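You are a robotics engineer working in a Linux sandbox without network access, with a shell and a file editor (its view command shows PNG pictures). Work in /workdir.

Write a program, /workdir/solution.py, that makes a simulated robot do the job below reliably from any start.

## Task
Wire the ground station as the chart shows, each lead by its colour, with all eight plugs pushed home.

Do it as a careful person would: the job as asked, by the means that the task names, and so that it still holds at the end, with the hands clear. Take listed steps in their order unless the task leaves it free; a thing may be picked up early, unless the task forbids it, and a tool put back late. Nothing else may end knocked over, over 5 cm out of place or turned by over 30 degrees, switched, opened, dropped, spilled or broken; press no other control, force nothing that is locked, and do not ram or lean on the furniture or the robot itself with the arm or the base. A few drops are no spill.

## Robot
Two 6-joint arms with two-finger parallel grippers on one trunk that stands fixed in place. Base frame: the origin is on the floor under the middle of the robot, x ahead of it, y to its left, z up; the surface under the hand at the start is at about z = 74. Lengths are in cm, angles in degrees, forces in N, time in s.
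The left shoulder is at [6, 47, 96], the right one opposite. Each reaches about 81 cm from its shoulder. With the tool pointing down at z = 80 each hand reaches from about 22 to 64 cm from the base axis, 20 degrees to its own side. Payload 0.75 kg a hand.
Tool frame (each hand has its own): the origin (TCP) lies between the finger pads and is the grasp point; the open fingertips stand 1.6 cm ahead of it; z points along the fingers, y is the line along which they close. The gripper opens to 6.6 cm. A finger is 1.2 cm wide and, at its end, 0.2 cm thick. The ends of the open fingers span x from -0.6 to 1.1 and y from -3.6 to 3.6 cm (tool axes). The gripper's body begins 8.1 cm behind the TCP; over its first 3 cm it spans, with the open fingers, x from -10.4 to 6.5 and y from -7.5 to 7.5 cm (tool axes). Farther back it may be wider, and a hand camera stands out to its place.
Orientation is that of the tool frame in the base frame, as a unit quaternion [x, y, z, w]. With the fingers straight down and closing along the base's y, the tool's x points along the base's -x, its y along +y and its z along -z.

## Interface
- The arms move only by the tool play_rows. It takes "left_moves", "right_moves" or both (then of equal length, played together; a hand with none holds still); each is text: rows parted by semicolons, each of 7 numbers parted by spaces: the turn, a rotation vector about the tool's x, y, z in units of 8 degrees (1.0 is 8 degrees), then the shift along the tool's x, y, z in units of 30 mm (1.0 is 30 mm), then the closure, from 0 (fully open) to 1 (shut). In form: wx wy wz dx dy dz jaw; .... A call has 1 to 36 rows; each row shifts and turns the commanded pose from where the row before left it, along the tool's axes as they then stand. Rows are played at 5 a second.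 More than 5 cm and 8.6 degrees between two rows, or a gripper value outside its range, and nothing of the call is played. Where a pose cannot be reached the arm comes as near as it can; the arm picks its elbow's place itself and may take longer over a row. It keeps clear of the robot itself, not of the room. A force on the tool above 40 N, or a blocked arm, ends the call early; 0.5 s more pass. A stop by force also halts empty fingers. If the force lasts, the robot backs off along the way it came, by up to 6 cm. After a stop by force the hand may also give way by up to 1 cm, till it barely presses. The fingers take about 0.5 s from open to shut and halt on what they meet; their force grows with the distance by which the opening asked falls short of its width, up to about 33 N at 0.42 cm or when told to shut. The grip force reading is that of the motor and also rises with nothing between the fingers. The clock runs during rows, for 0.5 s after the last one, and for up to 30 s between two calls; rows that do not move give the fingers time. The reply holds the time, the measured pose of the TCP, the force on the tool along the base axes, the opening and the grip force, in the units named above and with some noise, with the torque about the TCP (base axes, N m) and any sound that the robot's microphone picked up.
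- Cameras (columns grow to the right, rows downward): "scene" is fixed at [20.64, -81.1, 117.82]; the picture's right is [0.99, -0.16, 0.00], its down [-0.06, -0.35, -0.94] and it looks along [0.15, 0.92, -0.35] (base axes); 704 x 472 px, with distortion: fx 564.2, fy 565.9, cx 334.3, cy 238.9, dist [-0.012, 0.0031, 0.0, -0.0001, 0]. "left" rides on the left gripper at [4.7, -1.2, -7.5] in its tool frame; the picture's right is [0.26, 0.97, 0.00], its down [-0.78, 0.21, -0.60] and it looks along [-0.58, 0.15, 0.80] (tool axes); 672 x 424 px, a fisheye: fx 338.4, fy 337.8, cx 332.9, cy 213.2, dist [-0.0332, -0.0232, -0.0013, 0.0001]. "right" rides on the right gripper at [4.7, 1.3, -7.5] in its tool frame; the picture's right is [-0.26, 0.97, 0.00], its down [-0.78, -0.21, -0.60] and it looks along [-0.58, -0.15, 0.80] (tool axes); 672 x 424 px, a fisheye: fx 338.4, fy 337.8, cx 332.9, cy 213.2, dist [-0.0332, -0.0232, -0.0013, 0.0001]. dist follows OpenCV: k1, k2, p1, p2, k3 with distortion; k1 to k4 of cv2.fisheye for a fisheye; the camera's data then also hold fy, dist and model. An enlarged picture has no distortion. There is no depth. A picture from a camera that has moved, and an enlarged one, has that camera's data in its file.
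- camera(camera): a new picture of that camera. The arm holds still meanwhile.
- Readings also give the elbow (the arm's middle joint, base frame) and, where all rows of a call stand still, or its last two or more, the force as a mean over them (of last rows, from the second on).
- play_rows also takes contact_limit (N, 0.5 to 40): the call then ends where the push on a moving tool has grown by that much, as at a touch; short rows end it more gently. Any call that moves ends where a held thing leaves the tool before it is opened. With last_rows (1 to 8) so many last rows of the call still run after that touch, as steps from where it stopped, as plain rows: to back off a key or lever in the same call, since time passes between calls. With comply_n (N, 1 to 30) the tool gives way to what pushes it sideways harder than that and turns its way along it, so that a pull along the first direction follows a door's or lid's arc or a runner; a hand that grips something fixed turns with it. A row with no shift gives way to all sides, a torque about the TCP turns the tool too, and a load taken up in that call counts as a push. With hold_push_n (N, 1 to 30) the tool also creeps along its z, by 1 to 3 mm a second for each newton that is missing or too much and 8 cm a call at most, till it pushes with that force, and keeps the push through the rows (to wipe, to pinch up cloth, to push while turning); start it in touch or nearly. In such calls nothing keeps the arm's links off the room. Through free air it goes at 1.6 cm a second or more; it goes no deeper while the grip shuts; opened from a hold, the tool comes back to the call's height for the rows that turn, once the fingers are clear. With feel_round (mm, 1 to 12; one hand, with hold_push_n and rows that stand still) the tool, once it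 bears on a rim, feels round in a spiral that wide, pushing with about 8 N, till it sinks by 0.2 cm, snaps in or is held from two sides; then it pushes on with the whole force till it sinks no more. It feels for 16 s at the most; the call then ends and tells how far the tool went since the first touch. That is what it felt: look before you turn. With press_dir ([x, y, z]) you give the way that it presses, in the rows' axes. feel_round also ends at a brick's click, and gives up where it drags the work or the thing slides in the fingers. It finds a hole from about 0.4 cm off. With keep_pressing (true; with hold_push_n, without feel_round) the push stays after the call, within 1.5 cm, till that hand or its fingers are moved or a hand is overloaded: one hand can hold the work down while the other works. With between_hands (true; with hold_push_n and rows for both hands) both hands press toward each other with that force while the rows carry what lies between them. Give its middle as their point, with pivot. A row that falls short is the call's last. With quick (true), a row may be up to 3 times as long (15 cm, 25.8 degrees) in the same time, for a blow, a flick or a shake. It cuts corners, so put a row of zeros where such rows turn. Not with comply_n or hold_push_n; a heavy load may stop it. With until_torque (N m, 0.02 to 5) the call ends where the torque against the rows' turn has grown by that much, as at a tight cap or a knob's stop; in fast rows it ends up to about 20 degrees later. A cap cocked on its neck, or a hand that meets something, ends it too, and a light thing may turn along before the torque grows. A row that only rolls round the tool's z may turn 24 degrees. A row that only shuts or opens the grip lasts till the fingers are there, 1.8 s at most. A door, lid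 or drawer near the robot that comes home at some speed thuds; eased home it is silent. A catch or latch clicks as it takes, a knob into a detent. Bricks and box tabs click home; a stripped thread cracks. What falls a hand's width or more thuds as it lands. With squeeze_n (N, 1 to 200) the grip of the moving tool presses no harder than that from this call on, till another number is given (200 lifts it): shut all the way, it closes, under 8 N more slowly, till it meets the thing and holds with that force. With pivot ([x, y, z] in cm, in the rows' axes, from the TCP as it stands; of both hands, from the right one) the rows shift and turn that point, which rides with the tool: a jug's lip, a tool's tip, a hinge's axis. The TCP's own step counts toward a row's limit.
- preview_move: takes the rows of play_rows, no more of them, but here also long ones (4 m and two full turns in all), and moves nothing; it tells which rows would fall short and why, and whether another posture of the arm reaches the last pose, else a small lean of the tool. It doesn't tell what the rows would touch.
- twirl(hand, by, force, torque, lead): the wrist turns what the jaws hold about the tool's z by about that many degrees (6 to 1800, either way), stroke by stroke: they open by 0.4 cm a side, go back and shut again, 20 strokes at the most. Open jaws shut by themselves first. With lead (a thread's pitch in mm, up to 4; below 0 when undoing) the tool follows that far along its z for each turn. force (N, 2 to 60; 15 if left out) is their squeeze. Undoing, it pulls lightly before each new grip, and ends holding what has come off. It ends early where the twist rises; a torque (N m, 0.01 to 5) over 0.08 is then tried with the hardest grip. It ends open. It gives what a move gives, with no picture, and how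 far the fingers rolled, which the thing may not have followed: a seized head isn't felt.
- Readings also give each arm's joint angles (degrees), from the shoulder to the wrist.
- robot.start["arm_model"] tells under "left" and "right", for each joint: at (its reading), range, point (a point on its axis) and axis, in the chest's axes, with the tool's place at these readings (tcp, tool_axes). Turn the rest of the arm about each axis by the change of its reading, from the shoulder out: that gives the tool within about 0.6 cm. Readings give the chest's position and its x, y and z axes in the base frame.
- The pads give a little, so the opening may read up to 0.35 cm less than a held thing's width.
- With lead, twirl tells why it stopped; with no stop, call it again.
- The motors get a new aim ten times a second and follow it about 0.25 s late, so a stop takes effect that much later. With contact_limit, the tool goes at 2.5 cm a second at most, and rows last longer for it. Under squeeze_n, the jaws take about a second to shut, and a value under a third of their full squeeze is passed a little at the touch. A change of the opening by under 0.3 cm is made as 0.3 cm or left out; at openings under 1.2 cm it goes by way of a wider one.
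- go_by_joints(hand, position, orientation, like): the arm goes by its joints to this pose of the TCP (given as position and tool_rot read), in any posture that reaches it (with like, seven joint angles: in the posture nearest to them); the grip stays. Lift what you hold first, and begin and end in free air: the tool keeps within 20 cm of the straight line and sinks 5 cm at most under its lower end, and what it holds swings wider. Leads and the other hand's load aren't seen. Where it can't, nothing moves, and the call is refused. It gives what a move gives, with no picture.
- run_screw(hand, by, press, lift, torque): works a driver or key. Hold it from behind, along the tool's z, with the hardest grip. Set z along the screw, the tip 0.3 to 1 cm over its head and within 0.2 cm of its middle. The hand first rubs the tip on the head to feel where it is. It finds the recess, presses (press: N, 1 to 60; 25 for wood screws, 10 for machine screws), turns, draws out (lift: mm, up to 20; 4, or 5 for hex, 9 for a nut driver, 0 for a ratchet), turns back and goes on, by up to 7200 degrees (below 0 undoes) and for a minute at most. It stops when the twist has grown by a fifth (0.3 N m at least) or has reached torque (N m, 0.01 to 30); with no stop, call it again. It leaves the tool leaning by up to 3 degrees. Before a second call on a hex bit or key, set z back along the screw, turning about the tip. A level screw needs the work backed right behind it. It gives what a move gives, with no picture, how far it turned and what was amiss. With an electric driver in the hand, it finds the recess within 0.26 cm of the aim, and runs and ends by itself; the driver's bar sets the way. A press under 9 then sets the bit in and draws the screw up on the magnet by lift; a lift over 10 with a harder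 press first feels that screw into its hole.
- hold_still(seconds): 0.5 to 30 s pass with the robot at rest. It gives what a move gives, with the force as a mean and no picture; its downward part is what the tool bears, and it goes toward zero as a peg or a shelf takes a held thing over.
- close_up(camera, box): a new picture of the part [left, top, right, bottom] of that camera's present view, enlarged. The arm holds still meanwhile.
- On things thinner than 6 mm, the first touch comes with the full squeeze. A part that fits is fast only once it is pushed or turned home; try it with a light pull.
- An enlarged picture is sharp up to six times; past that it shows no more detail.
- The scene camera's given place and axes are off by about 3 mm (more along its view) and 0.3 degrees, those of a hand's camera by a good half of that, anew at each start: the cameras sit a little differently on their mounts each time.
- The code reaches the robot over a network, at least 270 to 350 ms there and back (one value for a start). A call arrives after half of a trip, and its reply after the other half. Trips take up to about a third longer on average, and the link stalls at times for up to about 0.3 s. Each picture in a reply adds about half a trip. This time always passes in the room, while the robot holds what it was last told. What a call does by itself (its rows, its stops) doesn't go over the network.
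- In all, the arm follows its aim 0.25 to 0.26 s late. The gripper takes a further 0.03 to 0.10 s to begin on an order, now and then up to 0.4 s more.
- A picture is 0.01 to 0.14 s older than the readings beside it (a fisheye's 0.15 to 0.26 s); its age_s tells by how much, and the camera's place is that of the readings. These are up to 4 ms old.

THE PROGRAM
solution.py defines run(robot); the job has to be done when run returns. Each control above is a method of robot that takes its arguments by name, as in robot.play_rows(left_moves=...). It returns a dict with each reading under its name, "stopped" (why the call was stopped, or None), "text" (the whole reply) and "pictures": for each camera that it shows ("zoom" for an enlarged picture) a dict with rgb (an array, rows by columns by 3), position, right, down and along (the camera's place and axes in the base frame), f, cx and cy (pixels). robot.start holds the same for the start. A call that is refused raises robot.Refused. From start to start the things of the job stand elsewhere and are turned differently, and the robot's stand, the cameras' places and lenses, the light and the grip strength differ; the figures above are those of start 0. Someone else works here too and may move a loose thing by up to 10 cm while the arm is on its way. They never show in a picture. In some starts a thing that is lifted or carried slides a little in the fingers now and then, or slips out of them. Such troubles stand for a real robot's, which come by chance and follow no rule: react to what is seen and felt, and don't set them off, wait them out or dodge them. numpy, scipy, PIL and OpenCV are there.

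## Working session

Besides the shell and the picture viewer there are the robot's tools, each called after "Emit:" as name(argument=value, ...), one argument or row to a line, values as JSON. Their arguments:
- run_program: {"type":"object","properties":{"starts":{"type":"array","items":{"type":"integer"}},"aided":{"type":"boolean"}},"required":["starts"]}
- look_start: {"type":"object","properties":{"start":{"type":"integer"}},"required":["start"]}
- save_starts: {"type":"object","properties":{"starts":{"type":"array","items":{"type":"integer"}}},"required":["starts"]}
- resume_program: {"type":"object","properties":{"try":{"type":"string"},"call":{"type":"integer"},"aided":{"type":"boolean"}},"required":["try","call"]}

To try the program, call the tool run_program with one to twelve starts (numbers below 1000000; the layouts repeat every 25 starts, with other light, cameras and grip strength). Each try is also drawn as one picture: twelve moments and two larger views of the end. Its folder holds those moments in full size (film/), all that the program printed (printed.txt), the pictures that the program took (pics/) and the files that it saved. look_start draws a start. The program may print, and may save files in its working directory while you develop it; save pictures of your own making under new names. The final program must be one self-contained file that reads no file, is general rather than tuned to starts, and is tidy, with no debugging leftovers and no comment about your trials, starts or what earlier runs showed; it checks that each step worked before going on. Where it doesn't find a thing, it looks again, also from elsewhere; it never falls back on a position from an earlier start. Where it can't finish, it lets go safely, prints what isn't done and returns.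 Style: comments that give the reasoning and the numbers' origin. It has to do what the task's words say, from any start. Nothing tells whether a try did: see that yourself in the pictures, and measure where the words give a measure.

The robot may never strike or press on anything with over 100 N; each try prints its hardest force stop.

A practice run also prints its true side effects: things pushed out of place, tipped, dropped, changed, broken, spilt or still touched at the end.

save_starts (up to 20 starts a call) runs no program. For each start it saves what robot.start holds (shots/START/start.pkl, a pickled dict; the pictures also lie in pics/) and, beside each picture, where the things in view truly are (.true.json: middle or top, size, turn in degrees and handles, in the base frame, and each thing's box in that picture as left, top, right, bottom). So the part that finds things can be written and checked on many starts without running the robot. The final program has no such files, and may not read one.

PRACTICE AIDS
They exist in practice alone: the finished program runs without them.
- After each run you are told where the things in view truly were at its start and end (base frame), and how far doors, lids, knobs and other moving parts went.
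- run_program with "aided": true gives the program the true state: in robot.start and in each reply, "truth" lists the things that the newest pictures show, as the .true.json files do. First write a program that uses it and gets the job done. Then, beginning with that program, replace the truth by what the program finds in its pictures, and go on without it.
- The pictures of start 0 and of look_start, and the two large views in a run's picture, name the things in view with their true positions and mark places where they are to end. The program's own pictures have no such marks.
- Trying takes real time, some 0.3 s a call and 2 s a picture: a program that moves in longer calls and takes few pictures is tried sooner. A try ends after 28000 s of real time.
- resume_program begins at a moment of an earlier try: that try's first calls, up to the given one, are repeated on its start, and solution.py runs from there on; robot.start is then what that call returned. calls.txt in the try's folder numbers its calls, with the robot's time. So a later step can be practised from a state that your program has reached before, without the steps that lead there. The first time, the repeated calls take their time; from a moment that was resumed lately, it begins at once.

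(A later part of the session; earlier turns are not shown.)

```bash
cd /workdir; ls; ls dev; wc -l dev/part1.py dev/part2.py; cat dev/part1.py
```

```text
dev
pics
runs
shots
solution.py
start0
__pycache__
carve.py
carve2.py
col.py
core.py
dbg.py
fake.py
fing.pkl
kin.py
lg.sh
lib0.py
mock.py
ov.py
part1.py
part1_v2.py
part1_v3.py
part2.py
part2_v1.py
part2_v2.py
part2_v3.py
plugposes.pkl
re_cords.py
sfm.py
sfm2.py
sfm3.py
stations.pkl
t_ba.py
t_cal.py
t_cord.py
t_cover.py
t_find.py
t_fing.py
t_hand.py
t_info.py
t_joint.py
t_joint2.py
t_k.py
t_kal.py
t_plan.py
t_plug.py
t_plug2.py
t_rim.py
t_scene.py
t_show.py
t_snag.py
t_station.py
tl.py
tools.py
view.py
vis.py
wire.py
  690 dev/part1.py
  609 dev/part2.py
 1299 total
from collections import Counter, namedtuple
from contextlib import suppress
from functools import cache
from itertools import combinations, product

import cv2
import numpy as np
from scipy.ndimage import gaussian_filter1d, maximum_filter
from scipy.spatial.transform import Rotation

# ---------------------------------------------------------------- the things
TABLE_Z = 74.0
SOCKET_Z = 4.41
SOCKETS = {"POWER OUT A": 21.7, "POWER OUT B": 16.87, "RECEIVER DC IN": 9.5, "RECEIVER AV OUT": 4.63,
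           "MONITOR DC IN": -3.38, "MONITOR AV IN": -9.36, "RECORDER AV IN": -16.93, "RECORDER AV OUT": -21.7}
RING = 0.895
BOARD_X, BOARD_Y, BOARD_Z = (-0.4, 9.2), (-26.15, 26.85), 1.0
BOX_DEPTH = 8.0
BOXES = [("blue", 14.04, 24.38, 8.0), ("dark", 1.94, 12.18, 7.4), ("dark", -12.65, 0.08, 7.5), ("red", -24.2, -14.3, 7.4)]

BODY_LONG, BODY_WIDE, BODY_ROUND = 1.3, 0.7, 0.22
BOOT, BOOT_WIDE, BOOT_NARROW, CORD = 1.01, 0.465, 0.30, 0.21
Pin = namedtuple("Pin", "length radius")
PINS = {"black": Pin(1.0, 0.275), "red": Pin(1.0, 0.275), "yellow": Pin(1.4, 0.16), "white": Pin(1.4, 0.16)}

FINGER = np.array([[0.95, 0, 1.65], [-0.2, 0, 1.65], [-3.4, 1.0, -4.7], [-1.8, 0.9, -6.9], [-5.1, 6.0, -7.1], [2.2, 3.8, -4.7],
                   [2.5, 3.0, -5.0], [-3.6, 1.6, -3.4], [0.6, 2.8, -9.0]])


# ---------------------------------------------------------------- frames
def frame(turn=np.eye(3), shift=(0, 0, 0)):
    pose = np.eye(4)
    pose[:3, :3], pose[:3, 3] = turn, shift
    return pose


def turned(axes, degrees):
    return Rotation.from_euler(axes, degrees, degrees=True).as_matrix()


def place(pose, points):
    return np.asarray(points, float) @ pose[:3, :3].T + pose[:3, 3]


def inverse(pose):
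    return frame(pose[:3, :3].T, -pose[:3, :3].T @ pose[:3, 3])


def rotation(degrees):
    return cv2.Rodrigues(np.radians(np.asarray(degrees, float)))[0]


def nudged(pose, twist, pivot=np.zeros(3)):
    """The pose moved by a twist (a shift, then a rotation vector) in its own axes; the turn is about the pivot."""
    turn = rotation(twist[3:])
    return pose @ frame(turn, pivot - turn @ pivot + twist[:3])


def twisted(pose, twist):
    """The pose moved by a twist in the axes that it is given in."""
    return frame(rotation(twist[3:]) @ pose[:3, :3], pose[:3, 3] + twist[:3])


def twist_between(a, b):
    return np.concatenate([b[:3, 3] - a[:3, 3], Rotation.from_matrix(b[:3, :3] @ a[:3, :3].T).as_rotvec(degrees=True)])


def spread(*deviations):
    return np.diag(np.square(deviations, dtype=float))


def turn_between(a, b):
    """The rotation vector in degrees that takes pose a's axes to pose b's, in a's axes."""
    return Rotation.from_matrix(a[:3, :3].T @ b[:3, :3]).as_rotvec(degrees=True)


def heading(pose):
    return np.degrees(np.arctan2(pose[1, 0], pose[0, 0]))


def apart(a, b):
    return np.linalg.norm(a[:3, 3] - b[:3, 3])


def pose_of_camera(picture):
    return frame(Rotation.from_matrix(np.array([picture[axis] for axis in ("right", "down", "along")]).T).as_matrix(), picture["position"])


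def unit(v):
    return v / np.maximum(np.linalg.norm(v, axis=-1, keepdims=True), 1e-9)


def grid(*axes):
    return np.stack(np.meshgrid(*axes, indexing="ij"), -1).reshape(-1, len(axes)).astype(float)


def hull_of(points):
    """Indices of those points (camera frame) that make up their convex outline as the camera sees it."""
    return cv2.convexHull((points[:, :2] / points[:, 2:]).astype(np.float32), returnPoints=False)[:, 0]


def covered(points, body, margin=0.0):
    """Which points (camera frame) line up with a convex body, grown by a margin in radians."""
    corners = body[hull_of(body)]
    corners = corners[:, :2] / corners[:, 2:]
    sides = unit(np.roll(corners, -1, 0) - corners)
    inward = np.stack([-sides[:, 1], sides[:, 0]], 1)
    flat = points[..., :2] / np.maximum(points[..., 2:], 1e-3)
    return (flat @ inward.T - (corners * inward).sum(1)).min(-1) > -margin


# ---------------------------------------------------------------- pictures
TABLE_RGB = np.array([95.0, 150.0, 138.0])


def ramp(value, none, full):
    return np.clip((value - none) / (full - none), 0, 1)


def likeness(rgb, colour):
    """How much each balanced pixel looks like a colour, from 0 to 1."""
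    r, g, b = rgb[..., 0] + 1, rgb[..., 1] + 1, rgb[..., 2] + 1
    green, warm = (g - r) / (g + r), (g - b) / (g + b)
    if colour == "green":
        return ramp(green, 0.09, 0.15) * ramp(warm, -0.12, -0.06) * ramp(g, 45, 70)
    if colour == "red":
        return ramp(green, -0.2, -0.38) * ramp(r, 45, 75)
    if colour == "yellow":
        return ramp(warm, 0.25, 0.42) * ramp(green, -0.3, -0.2) * ramp(r, 50, 80)
    if colour == "white":
        return ramp(np.abs(green), 0.14, 0.07) * ramp(np.abs(warm), 0.15, 0.08) * ramp(g, 75, 110)
    if colour == "blue":
        return ramp((b - r) / (b + r), 0.3, 0.45) * ramp(warm, -0.1, -0.2)
    if colour == "wood":
        return ramp(warm, 0.05, 0.12) * ramp(warm, 0.45, 0.35) * ramp(green, 0.06, 0.0) * ramp(green, -0.25, -0.17)
    dark = ramp(np.maximum(np.maximum(r, g), b), 125, 90)
    if colour == "dark":
        return dark * ramp(green, -0.3, -0.15) * ramp(warm, -0.25, -0.15)
    return dark * ramp(green, -0.3, -0.15) * ramp(warm, -0.25, -0.15) * np.maximum(ramp(green, 0.19, 0.11), ramp(g, 65, 45))


class View:
    """One picture, with the convex bodies that block its sight. All points are in the camera's frame."""

    def __init__(self, picture, blockers=()):
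        rgb = picture["rgb"].astype(np.float32)
        some = rgb[::4, ::4].reshape(-1, 3)
        table = some[(some[:, 1] > 1.3 * some[:, 0]) & (some[:, 1] > some[:, 2]) & (some[:, 1] > 70)]
        if len(table) > 0.02 * len(some):
            rgb *= (TABLE_RGB / np.median(table, 0)).astype(np.float32)
        self.rgb = cv2.GaussianBlur(rgb, (0, 0), 0.6)
        self.f = picture["f"]
        self.focal = np.array([self.f, picture.get("fy", self.f)])
        self.centre = np.array([picture["cx"], picture["cy"]])
        self.fisheye = picture["dist"] if picture.get("model") == "fisheye" else None
        # What reaches behind the lens is out of the picture; pressed forward, it leaves the outline in view as it is.
        self.blockers = [np.maximum(body, [-np.inf, -np.inf, 0.1]) for body in blockers if body[:, 2].max() > 1]

    def pixels(self, points):
        if self.fisheye is None:
            flat = points[..., :2] / np.maximum(points[..., 2:], 1e-3)
        else:
            aside = np.maximum(np.linalg.norm(points[..., :2], axis=-1, keepdims=True), 1e-9)
            angle = np.minimum(np.arctan2(aside, points[..., 2:]), 1.3)
            flat = points[..., :2] / aside * angle * np.polyval([*self.fisheye[::-1], 1], angle ** 2)
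        return flat * self.focal + self.centre

    def shows(self, points, margin=0.015):
        """Which points lie in the picture and not behind a blocker."""
        px = self.pixels(points)
        rows, columns = self.rgb.shape[:2]
        seen = (px > 2).all(-1) & (px < [columns - 3, rows - 3]).all(-1) & (points[..., 2] > 1)
        if self.fisheye is not None:
            seen &= np.linalg.norm(px - self.centre, axis=-1) < 0.48 * columns
        if margin is not None:
            for body in self.blockers:
                seen &= ~covered(points, body, margin)
        return seen

    def sample(self, px, image=None):
        image = self.rgb if image is None else image
        flat = px.reshape(-1, 2).astype(np.float32)
        padded = np.resize(flat, (-(-len(flat) // 1024), 1024, 2))
        values = cv2.remap(image, padded, None, cv2.INTER_LINEAR, borderMode=cv2.BORDER_REPLICATE)
        return values.reshape(-1, *image.shape[2:])[:len(flat)].reshape(*px.shape[:-1], *image.shape[2:])


# ---------------------------------------------------------------- fitting outlines
Edge = namedtuple("Edge", "points along outward response weight")
Fit = namedtuple("Fit", "pose step doubt shares")


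def slope(profile):
    return gaussian_filter1d(profile, 1.0, axis=1, order=1, mode="nearest")


def drop_in(*mix):
    """Response to an edge across which this mix of red, green and blue falls."""
    return lambda profile: -slope(profile @ unit(np.array(mix, float)))


def any_change(profile):
    return np.linalg.norm(slope(profile), axis=-1)


def light_line(profile):
    return -2 * gaussian_filter1d(profile.mean(-1), 1.5, axis=1, order=2, mode="nearest")


def leaving(colour):
    """Response to any change of colour that has the given colour on its inner side."""
    def response(profile):
        like = likeness(profile, colour)
        inner = np.pad(like, ((0, 0), (3, 0)), "edge")[:, :-3]
        outer = np.pad(like, ((0, 0), (0, 3)), "edge")[:, 3:]
        return any_change(profile) * inner * (1 - 0.8 * outer)
    return response


def line(a, b, outward, response, weight=1.0, spacing=0.5):
    a, b = np.array(a, float), np.array(b, float)
    points = np.linspace(a, b, max(2, int(np.linalg.norm(b - a) / spacing)))
    return Edge(points, np.tile(unit(b - a), (len(points), 1)), np.tile(outward, (len(points), 1)), response, weight)


def circle(centre, radius, response, weight=1.0, count=40):
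    angle = np.arange(count) * 2 * np.pi / count
    outward = np.stack([0 * angle, np.cos(angle), np.sin(angle)], 1)
    return Edge(centre + radius * outward, np.cross([1, 0, 0], outward), outward, response, weight)


def find_edge(view, pose, edge, reach, margin):
    """Look across an edge, up to reach (cm) either way. Gives the model points in view, where the picture has
    each, the direction looked along, the pixels to a cm there and how clear the find is (0 to 1)."""
    points = place(pose, edge.points)
    seen = view.shows(points, margin)
    points, turn = points[seen], pose[:3, :3].T
    if not len(points):
        return None
    px = view.pixels(points)
    along = unit(view.pixels(points + 0.01 * edge.along[seen] @ turn) - px)
    normal = along[:, ::-1] * [1, -1]
    normal *= np.sign(((view.pixels(points + 0.01 * edge.outward[seen] @ turn) - px) * normal).sum(1))[:, None]
    scale = view.f / np.linalg.norm(points, axis=1)
    stride = np.maximum(reach * scale / 12, 0.6)
    steps = np.arange(-14, 15)
    across = px[:, None] + (stride[:, None] * steps)[..., None] * normal[:, None]
    side = (along * np.maximum(stride, 1)[:, None])[:, None]
    response = edge.response(sum(view.sample(across + k * side) for k in (-1, 0, 1)) / 3)
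    # Of two like edges the nearer one is meant.
    nearness = np.exp(-0.5 * (steps * (stride / (reach * scale))[:, None]) ** 2)
    best = np.clip((response * nearness)[:, 2:-2].argmax(1) + 2, 2, len(steps) - 3)
    rows = np.arange(len(best))
    best = best + np.stack([response[rows, best + k] for k in (-1, 0, 1)]).argmax(0) - 1
    before, peak, after = (response[rows, best + k] for k in (-1, 0, 1))
    between = np.clip(0.5 * (before - after) / np.minimum(before - 2 * peak + after, -1e-6), -1, 1)
    found = px + normal * ((steps[best] + between) * stride)[:, None]
    return edge.points[seen], found, normal, scale, ramp(peak, 1.5, 5.0)


def fit_outline(view, prior, outline, doubt, reaches, pivot=np.zeros(3), start=None, margin=0.015):
    """Move a model (pose: model to camera) till its outline lies on the picture's edges. outline(pose) gives
    named edges; doubt is the covariance of the twist about the pivot by which the prior is off. Gives the
    pose and, for each edge, how many of its points are in view and how many of those found their match."""
    step = np.zeros(6) if start is None else np.array(start, float)
    stiffness = np.linalg.inv(doubt)
    for reach in reaches:
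        pose = nudged(prior, step, pivot)
        edges = outline(pose)
        finds = {name: find_edge(view, pose, edge, reach, margin) for name, edge in edges.items()}
        finds = {name: find for name, find in finds.items() if find}
        if not finds:
            return Fit(prior, np.zeros(6), doubt, {})
        points, found, normal, scale, clear = (np.concatenate(part) for part in zip(*finds.values()))
        names = np.concatenate([[name] * len(find[0]) for name, find in finds.items()])
        weight = clear * np.concatenate([[4 * edges[name].weight / max(len(find[0]), 20)] * len(find[0]) for name, find in finds.items()])
        noise = np.maximum(reach * scale / 5, 0.6)

        def misfit(trial):
            return ((view.pixels(place(nudged(prior, trial, pivot), points)) - found) * normal).sum(1) / noise

        for softness in (4.0, 2.0, 1.0, 1.0):
            miss = misfit(step)
            jacobian = np.stack([(misfit(step + 0.01 * axis) - miss) / 0.01 for axis in np.eye(6)], 1)
            trust = (weight / (1 + (miss / softness) ** 2) ** 2)[:, None] * jacobian
            step = step - np.linalg.solve(trust.T @ jacobian + stiffness, trust.T @ miss + stiffness @ step)
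        matched = (np.abs(misfit(step)) < 2) & (clear > 0.3)
        shares = {name: (int(matched[names == name].sum()), int((names == name).sum())) for name in finds}
        fit_outline.last = (found, matched, clear, view.pixels(place(nudged(prior, step, pivot), points)), names, step)
    return Fit(nudged(prior, step, pivot), step, np.linalg.inv(trust.T @ jacobian + stiffness), shares)


def matched(fit, *prefixes):
    """How many points of the edges whose names begin so were matched, and which share of those in view that is."""
    counts = [count for name, count in fit.shares.items() if name.startswith(prefixes or "")]
    good, seen = np.sum(counts + [(0, 0)], 0)
    return good, good / max(seen, 1)


# ---------------------------------------------------------------- the station
def socket_centre(name):
    return np.array([0.0, SOCKETS[name], SOCKET_Z])


def socket_outline(name, enlarged):
    """A socket's printed ring and, for an enlarged picture, the light rim of its hole, which stands out a little."""
    centre = socket_centre(name)
    rim = centre - [0.035, 0, 0]
    if "AV" in name:
        edges = {"ring": circle(centre, RING, drop_in(0.3, 1, -1), 2.0)}
        small = {"rim": circle(rim, 0.298, drop_in(-0.5, -0.3, 1), count=24), "hole": circle(rim, 0.225, drop_in(-1, -1, 0), count=24)}
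    else:
        # The receiver's black ring hardly shows on its black case.
        edges = {} if "RECEIVER" in name else {"ring": circle(centre, RING, drop_in(0, -0.5, -1), 2.0)}
        small = {"rim": circle(rim, 0.358, light_line, 2.0)}
< truncated lines 377-479 >
...her != name], 0)
            if bare.any():
                edges[name] = Edge(points[bare], along[bare], points[bare] - corners.mean(0), response, weight)
        return edges
    return outline


def lying(x, y, yaw):
    return frame(turned("z", yaw), [x, y, BODY_WIDE])


class TableMap:
    """A picture laid flat onto the plane through the axes of lying plugs (station frame)."""
    CELL = 0.1

    def __init__(self, view, camera, low, high):
        self.low, self.eye = np.array(low, float), camera[:3, 3]
        xs, ys = (np.arange(a, b, self.CELL) for a, b in zip(low, high))
        points = grid(xs, ys, [BODY_WIDE]).reshape(len(xs), len(ys), 3)
        local = place(inverse(camera), points)
        self.rgb = view.sample(view.pixels(local))
        self.seen = view.shows(local) & ((points[..., 0] < -0.2) | (np.abs(points[..., 1]) > BOARD_Y[1]))
        self.seen &= np.linalg.norm(local, axis=-1) < 2.2 * self.eye[2]

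    def cells(self, points):
        """Row and column at which the picture has these points."""
        flat = self.eye[:2] + (points[..., :2] - self.eye[:2]) * (self.eye[2] - BODY_WIDE) / (self.eye[2] - points[..., 2:])
        return (flat - self.low) / self.CELL

    def stencil(self, parts, pose, corner, size):
        """Weights that sum to 1 over the plug and to -0.5 over each of three zones round it, which must lack its
        colour: beside the body, ahead of it and beside the boot. The last two tell a plug from a line of tape."""
        masks = {}
        for name, cloud in parts.items():
            masks[name] = np.zeros((size, size), np.uint8)
            hull = cv2.convexHull((self.cells(place(pose, cloud)) - corner)[:, ::-1].astype(np.float32))
            cv2.fillConvexPoly(masks[name], np.round(hull * 16).astype(np.int32), 1, shift=4)
        plug = masks["body"] | masks["boot"] | masks["cord"]
        inside = cv2.erode(plug, None) * (2.0 - masks["body"])
        bare = cv2.dilate(plug | masks["pin"], None) == 0
        zones = (bare & (masks[name] > 0) for name in ("beside", "ahead", "behind"))
        return (inside / inside.sum() - sum(0.5 * zone / max(zone.sum(), 1) for zone in zones)).astype(np.float32)

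    def plugs(self, colour):
        """The plugs of a colour as (score, pose), best first. A plug is a patch wider than any cord."""
        like = likeness(self.rgb, colour).astype(np.float32)
        width = cv2.distanceTransform(((like > 0.4) & self.seen).astype(np.uint8), cv2.DIST_L2, 5) * self.CELL
        width = cv2.GaussianBlur(width, (0, 0), 2)
        peaks = np.argwhere((width == maximum_filter(width, 21)) & (width > 0.36) & (width < 1.3))
        reach, play = 45, 10
        like = np.pad(np.where(self.seen, like, np.float32(0.3)), reach + play, constant_values=0.3)
        parts = {name: cloud[::5] for name, cloud in plug_parts(colour).items()}
        parts.update(beside=grid([-1.3, 1.3], [-1.3, 1.3], [-0.7, 0.7]), ahead=grid([1.3, 2.6], [-0.7, 0.7], [-0.7, 0.7]),
                     behind=grid([-3.5, -1.3], [-0.8, 0.8], [-0.3, 0.3]))
        finds = []
        for peak in peaks[np.argsort(np.abs(width[tuple(peaks.T)] - 0.7))][:40]:
            patch = like[peak[0]:, peak[1]:][:2 * (reach + play) + 1, :2 * (reach + play) + 1]

            def best_at(yaw):
                pose = lying(*(self.low + peak * self.CELL), yaw)
                scores = cv2.matchTemplate(patch, self.stencil(parts, pose, peak - reach, 2 * reach + 1), cv2.TM_CCORR)
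                shift = (np.array(np.unravel_index(scores.argmax(), scores.shape)) - play) * self.CELL
                return float(scores.max()), lying(*(pose[:2, 3] + shift), yaw)

            score, pose = max(map(best_at, range(-180, 180, 15)), key=lambda find: find[0])
            if score > 0.4:
                finds.append(max(map(best_at, heading(pose) + np.arange(-9, 10, 3)), key=lambda find: find[0]))
        kept = []
        for score, pose in sorted(finds, key=lambda find: -find[0]):
            if all(apart(pose, other) > 1.3 for _, other in kept):
                kept.append((score, pose))
        return kept


# ---------------------------------------------------------------- an arm
class Failed(Exception):
    """A step did not work; the hand may still hold a plug."""


def rows_between(a, b, closure, step):
    """Rows for a straight move, each no longer than step (cm) and turning no more than 3 degrees for each of its cm."""
    turn, shift = turn_between(a, b), a[:3, :3].T @ (b[:3, 3] - a[:3, 3])
    count = int(np.ceil(max(np.linalg.norm(shift) / step, np.linalg.norm(turn) / (3 * step), 1)))
    return [[*turn / count / 8, *rotation(turn * k / count).T @ shift / count / 3, closure] for k in range(count)]


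def turning(axes, points, at):
    """As columns, the twist of the point at for a degree's turn about each axis through its point."""
    return np.hstack([np.radians(np.cross(axes, at - points)), axes]).T


class Arm:
    """One arm, moved in the station's frame. Its readings are put right by what its camera sees of the station."""
    JOINTS = [0, 1, 3, 4, 5, 6]
    LAG = np.array([0.25, 0.7, 0.4])
    STIFFNESS = np.radians([85, 320, 280, 50, 150, 30])
    FOREARM, HAND, REACH = 30.3, 20.0, 58.5
    FAULTS = spread(*[2] * 6, 0.6, 0.6, 0.3, 1, 1, 0.5, *[0.16] * 3, *[0.2] * 3)
    DRIFT = spread(*[0.05] * 6, *[0] * 6, *[0.015] * 3, *[0.04] * 3)

    def __init__(self, robot, side, station):
        self.robot, self.side, self.sign = robot, side, 1 if side == "left" else -1
        self.base = inverse(station)
        self.model = {key: np.array(value) for key, value in robot.start["arm_model"][side].items()}
        self.chest = self.base @ frame(np.array(robot.start["chest axes"]).T, robot.start["chest position"])
        self.shoulder = place(self.chest, self.model["point"][1])
        self.sounds = Counter()
        self.note(robot.start)
        self.mount = inverse(self.read) @ self.base @ pose_of_camera(robot.start["pictures"][side])
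        self.lens = View(robot.start["pictures"][side], self.fingers(6.6))
        self.command, self.lag, self.closure = self.read, np.zeros(3), 0.0
        self.faults, self.doubt, self.middle = np.zeros(18), self.FAULTS, 0.0

    def note(self, reply):
        self.reply = reply
        self.read = self.base @ frame(Rotation.from_quat(reply[f"{self.side}_tool_rot"]).as_matrix(), reply[f"{self.side}_position"])
        self.joints = np.array(reply[f"{self.side}_joint angles"], float)
        self.opening = reply[f"{self.side}_width"]
        self.force = self.base[:3, :3] @ reply[f"{self.side}_ft_force"]
        self.sounds.update(sound for sound in ("snap", "pop") if sound in (reply.get("heard") or ""))

    def forward(self, joints):
        """The tool's pose as it would be read at these joint angles, and its twist for a degree of each joint."""
        chain, axes, points = self.chest, [], []
        for k in self.JOINTS:
            axis, point = self.model["axis"][k], self.model["point"][k]
            axes.append(chain[:3, :3] @ axis)
            points.append(place(chain, point))
            chain = nudged(chain, [0, 0, 0, *unit(axis) * (joints[k] - self.model["at"][k])], point)
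        tool = chain @ frame(self.model["tool_axes"].T, self.model["tcp"])
        return tool, turning(np.array(axes), np.array(points), tool[:3, 3])

    def solve(self, aim, joints):
        """The joint angles next to the given ones that bring the reading nearest to aim."""
        joints, weights = joints.copy(), np.array([1, 1, 1, 0.35, 0.35, 0.35])
        for _ in range(40):
            tool, twists = self.forward(joints)
            miss, twists = weights * twist_between(tool, aim), weights[:, None] * twists
            if np.linalg.norm(miss) < 0.05:
                break
            change = twists.T @ np.linalg.solve(twists @ twists.T + 2e-4 * np.eye(6), miss)
            joints[self.JOINTS] += change * min(1, 20 / np.abs(change).max())
            joints = np.clip(joints, *self.model["range"].T)
        return joints

    def effects(self, joints):
        """As columns, the tool's twist for a unit of each fault."""
        tool, twists = self.forward(joints)
        axes, tcp = tool[:3, :3], tool[:3, 3]
        return np.hstack([twists, np.eye(6, 3), turning(np.eye(3), np.zeros(3), tcp),
                          np.eye(6, 3) @ axes, turning(axes.T, (tool @ self.mount)[:3, 3], tcp)])

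    @property
    def error(self):
        return self.effects(self.joints) @ self.faults

    @property
    def pose(self):
        return twisted(self.read, self.error)

    @property
    def camera(self):
        return self.pose @ self.mount

    @property
    def pose_doubt(self):
        effects = self.effects(self.joints)
        return effects @ self.doubt @ effects.T

    def learn(self, fit):
        """Take in a fit of the station that was made with pose_doubt about the TCP: the station's step is minus the hand's."""
        gain = self.doubt @ self.effects(self.joints).T @ np.linalg.inv(self.pose_doubt)
        self.faults, self.doubt = self.faults - gain @ fit.step, self.doubt - gain @ (self.pose_doubt - fit.doubt) @ gain.T

    def swing(self, pose):
        """The hand's heading, counted within the one turn that its last joint covers."""
        middle = -45 * self.sign
        return (np.degrees(np.arctan2(-pose[0, 1], pose[1, 1])) - middle + 180) % 360 - 180 + middle

    def spare_reach(self, pose):
        return self.REACH - np.linalg.norm(place(pose, [0, 0, -self.HAND]) - self.shoulder)

    def wrist_bend(self, pose):
        """By how many degrees the hand points below the forearm. At none the wrist must whirl over."""
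        to_wrist = place(pose, [0, 0, -self.HAND]) - self.shoulder
        distance = np.linalg.norm(to_wrist)
        slope = np.arccos(min(1, distance / 2 / self.FOREARM)) - np.arcsin(to_wrist[2] / distance)
        below = np.array([*-np.sin(slope) * unit(to_wrist[:2]), -np.cos(slope)])
        return np.degrees(np.arcsin(below @ pose[:3, 2]))

    def play(self, rows, **limits):
        for first in range(0, len(rows), 36):
            text = ";".join(" ".join(f"{value:.5f}" for value in row) for row in rows[first:first + 36])
            self.note(self.robot.play_rows(**{f"{self.side}_moves": text}, **limits))
            if self.reply["stopped"]:
                self.command, self.lag = self.read, np.zeros(3)
                raise Failed(self.reply["stopped"])

    def still(self, count):
        return [[0, 0, 0, 0, 0, 0, self.closure]] * count

    def rows_to(self, command, step):
        rows, self.command = rows_between(self.command, command, self.closure, step), command
        return rows

    def move(self, *goals, step=2.0, opening=None, free=True, wary=False):
        """Take the tool through the goals. Each big joint trails its command by its friction, so the command leads it
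        by that much in the way it is to go."""
        if opening is not None:
            self.closure = 1 - opening / 6.6
        swing = self.swing(goals[0]) - self.swing(self.read)
        if abs(swing) > 120:
            # The shortest turn might be the wrong way round.
            goals = (frame(turned("z", swing / 2) @ self.read[:3, :3], (self.read[:3, 3] + goals[0][:3, 3]) / 2), *goals)
        rows, at, joints = [], self.read, self.joints
        for goal in goals:
            before, joints = joints, self.solve(twisted(goal, -self.error), joints)
            aim = twisted(goal, -self.effects(joints) @ self.faults)
            twists = self.forward(joints)[1]
            travel = np.linalg.lstsq(twists, twist_between(at, aim), rcond=None)[0][:3]
            self.lag = np.where(np.abs(travel) > 0.08, self.LAG * np.sign(travel), self.lag)
            rows += self.rows_to(twisted(at, self.forward(before)[1][:, :3] @ self.lag), 2.0)
            rows += self.rows_to(twisted(aim, twists[:, :3] @ self.lag), step)
            at = aim
        self.play(rows + self.still(1), **({"contact_limit": 20} if wary else {}))
        if free:
            # The command can't be read back; where a joint has just run freely, it is known to lie one lag ahead.
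            twists = self.forward(self.joints)[1]
            reckoned = np.linalg.lstsq(twists, twist_between(self.read, self.command), rcond=None)[0][:3]
            self.lag = np.where(np.abs(travel) > 0.25, self.lag, np.clip(reckoned, -self.LAG, self.LAG))
            self.command = twisted(self.read, twists[:, :3] @ self.lag)

    def creep(self, twist):
        """A small step on, the way the joints already run: they then follow it one to one."""
        self.play(self.rows_to(twisted(self.command, twist), 0.25) + self.still(1))
        self.command = twisted(self.read, self.forward(self.joints)[1][:, :3] @ self.lag)

    def press(self, goal, force):
        """Command the pose from which the soft joints, giving way to this force along x, come to rest at the goal."""
        twists = self.forward(self.joints)[1]
        give = np.degrees(twists[0]) / 100 * force / self.STIFFNESS + [*self.lag, 0, 0, 0]
        self.play(self.rows_to(twisted(twisted(goal, -self.error), twists @ give), 0.5) + self.still(2))

    def set_opening(self, opening):
        self.closure = 1 - opening / 6.6
        self.play(self.still(5))

    def unwind(self):
        """Where the wrist has whirled over, take the arm back to the posture that it began in."""
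        if abs(self.joints[4]) > 100:
            home = self.robot.start
            note("UNWIND")
            with suppress(self.robot.Refused):
                self.note(self.robot.go_by_joints(hand=self.side, position=list(home[f"{self.side}_position"]),
                                                  orientation=list(home[f"{self.side}_tool_rot"]), like=list(home[f"{self.side}_joint angles"])))
                self.command, self.lag = self.read, np.zeros(3)

    def fingers(self, opening):
        """Both fingers as convex bodies in the camera's frame."""
        return [place(inverse(self.mount), (FINGER + [0, opening / 2, 0]) * [1, side, 1]) for side in (1, -1)]

    def look(self, blockers=(), close_on=None):
        """A view from the hand's camera; with close_on (points in the station's frame), enlarged round them."""
        self.doubt = self.doubt + self.DRIFT
        to_camera = inverse(self.camera)
        blockers = self.fingers(self.opening) + [place(to_camera, body) for body in blockers]
        if close_on is None:
            return View(self.robot.camera(camera=self.side)["pictures"][self.side], blockers)
        px, size = self.lens.pixels(place(to_camera, close_on)), np.array(self.lens.rgb.shape[1::-1])
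        half = np.clip(np.ptp(px, axis=0).max() / 2 + 15, 56, 150)
        middle = np.clip((px.min(0) + px.max(0)) / 2, half, size - half)
        box = [int(value) for value in (*(middle - half), *(middle + half))]
        return View(self.robot.close_up(camera=self.side, box=box)["pictures"]["zoom"], blockers)
```

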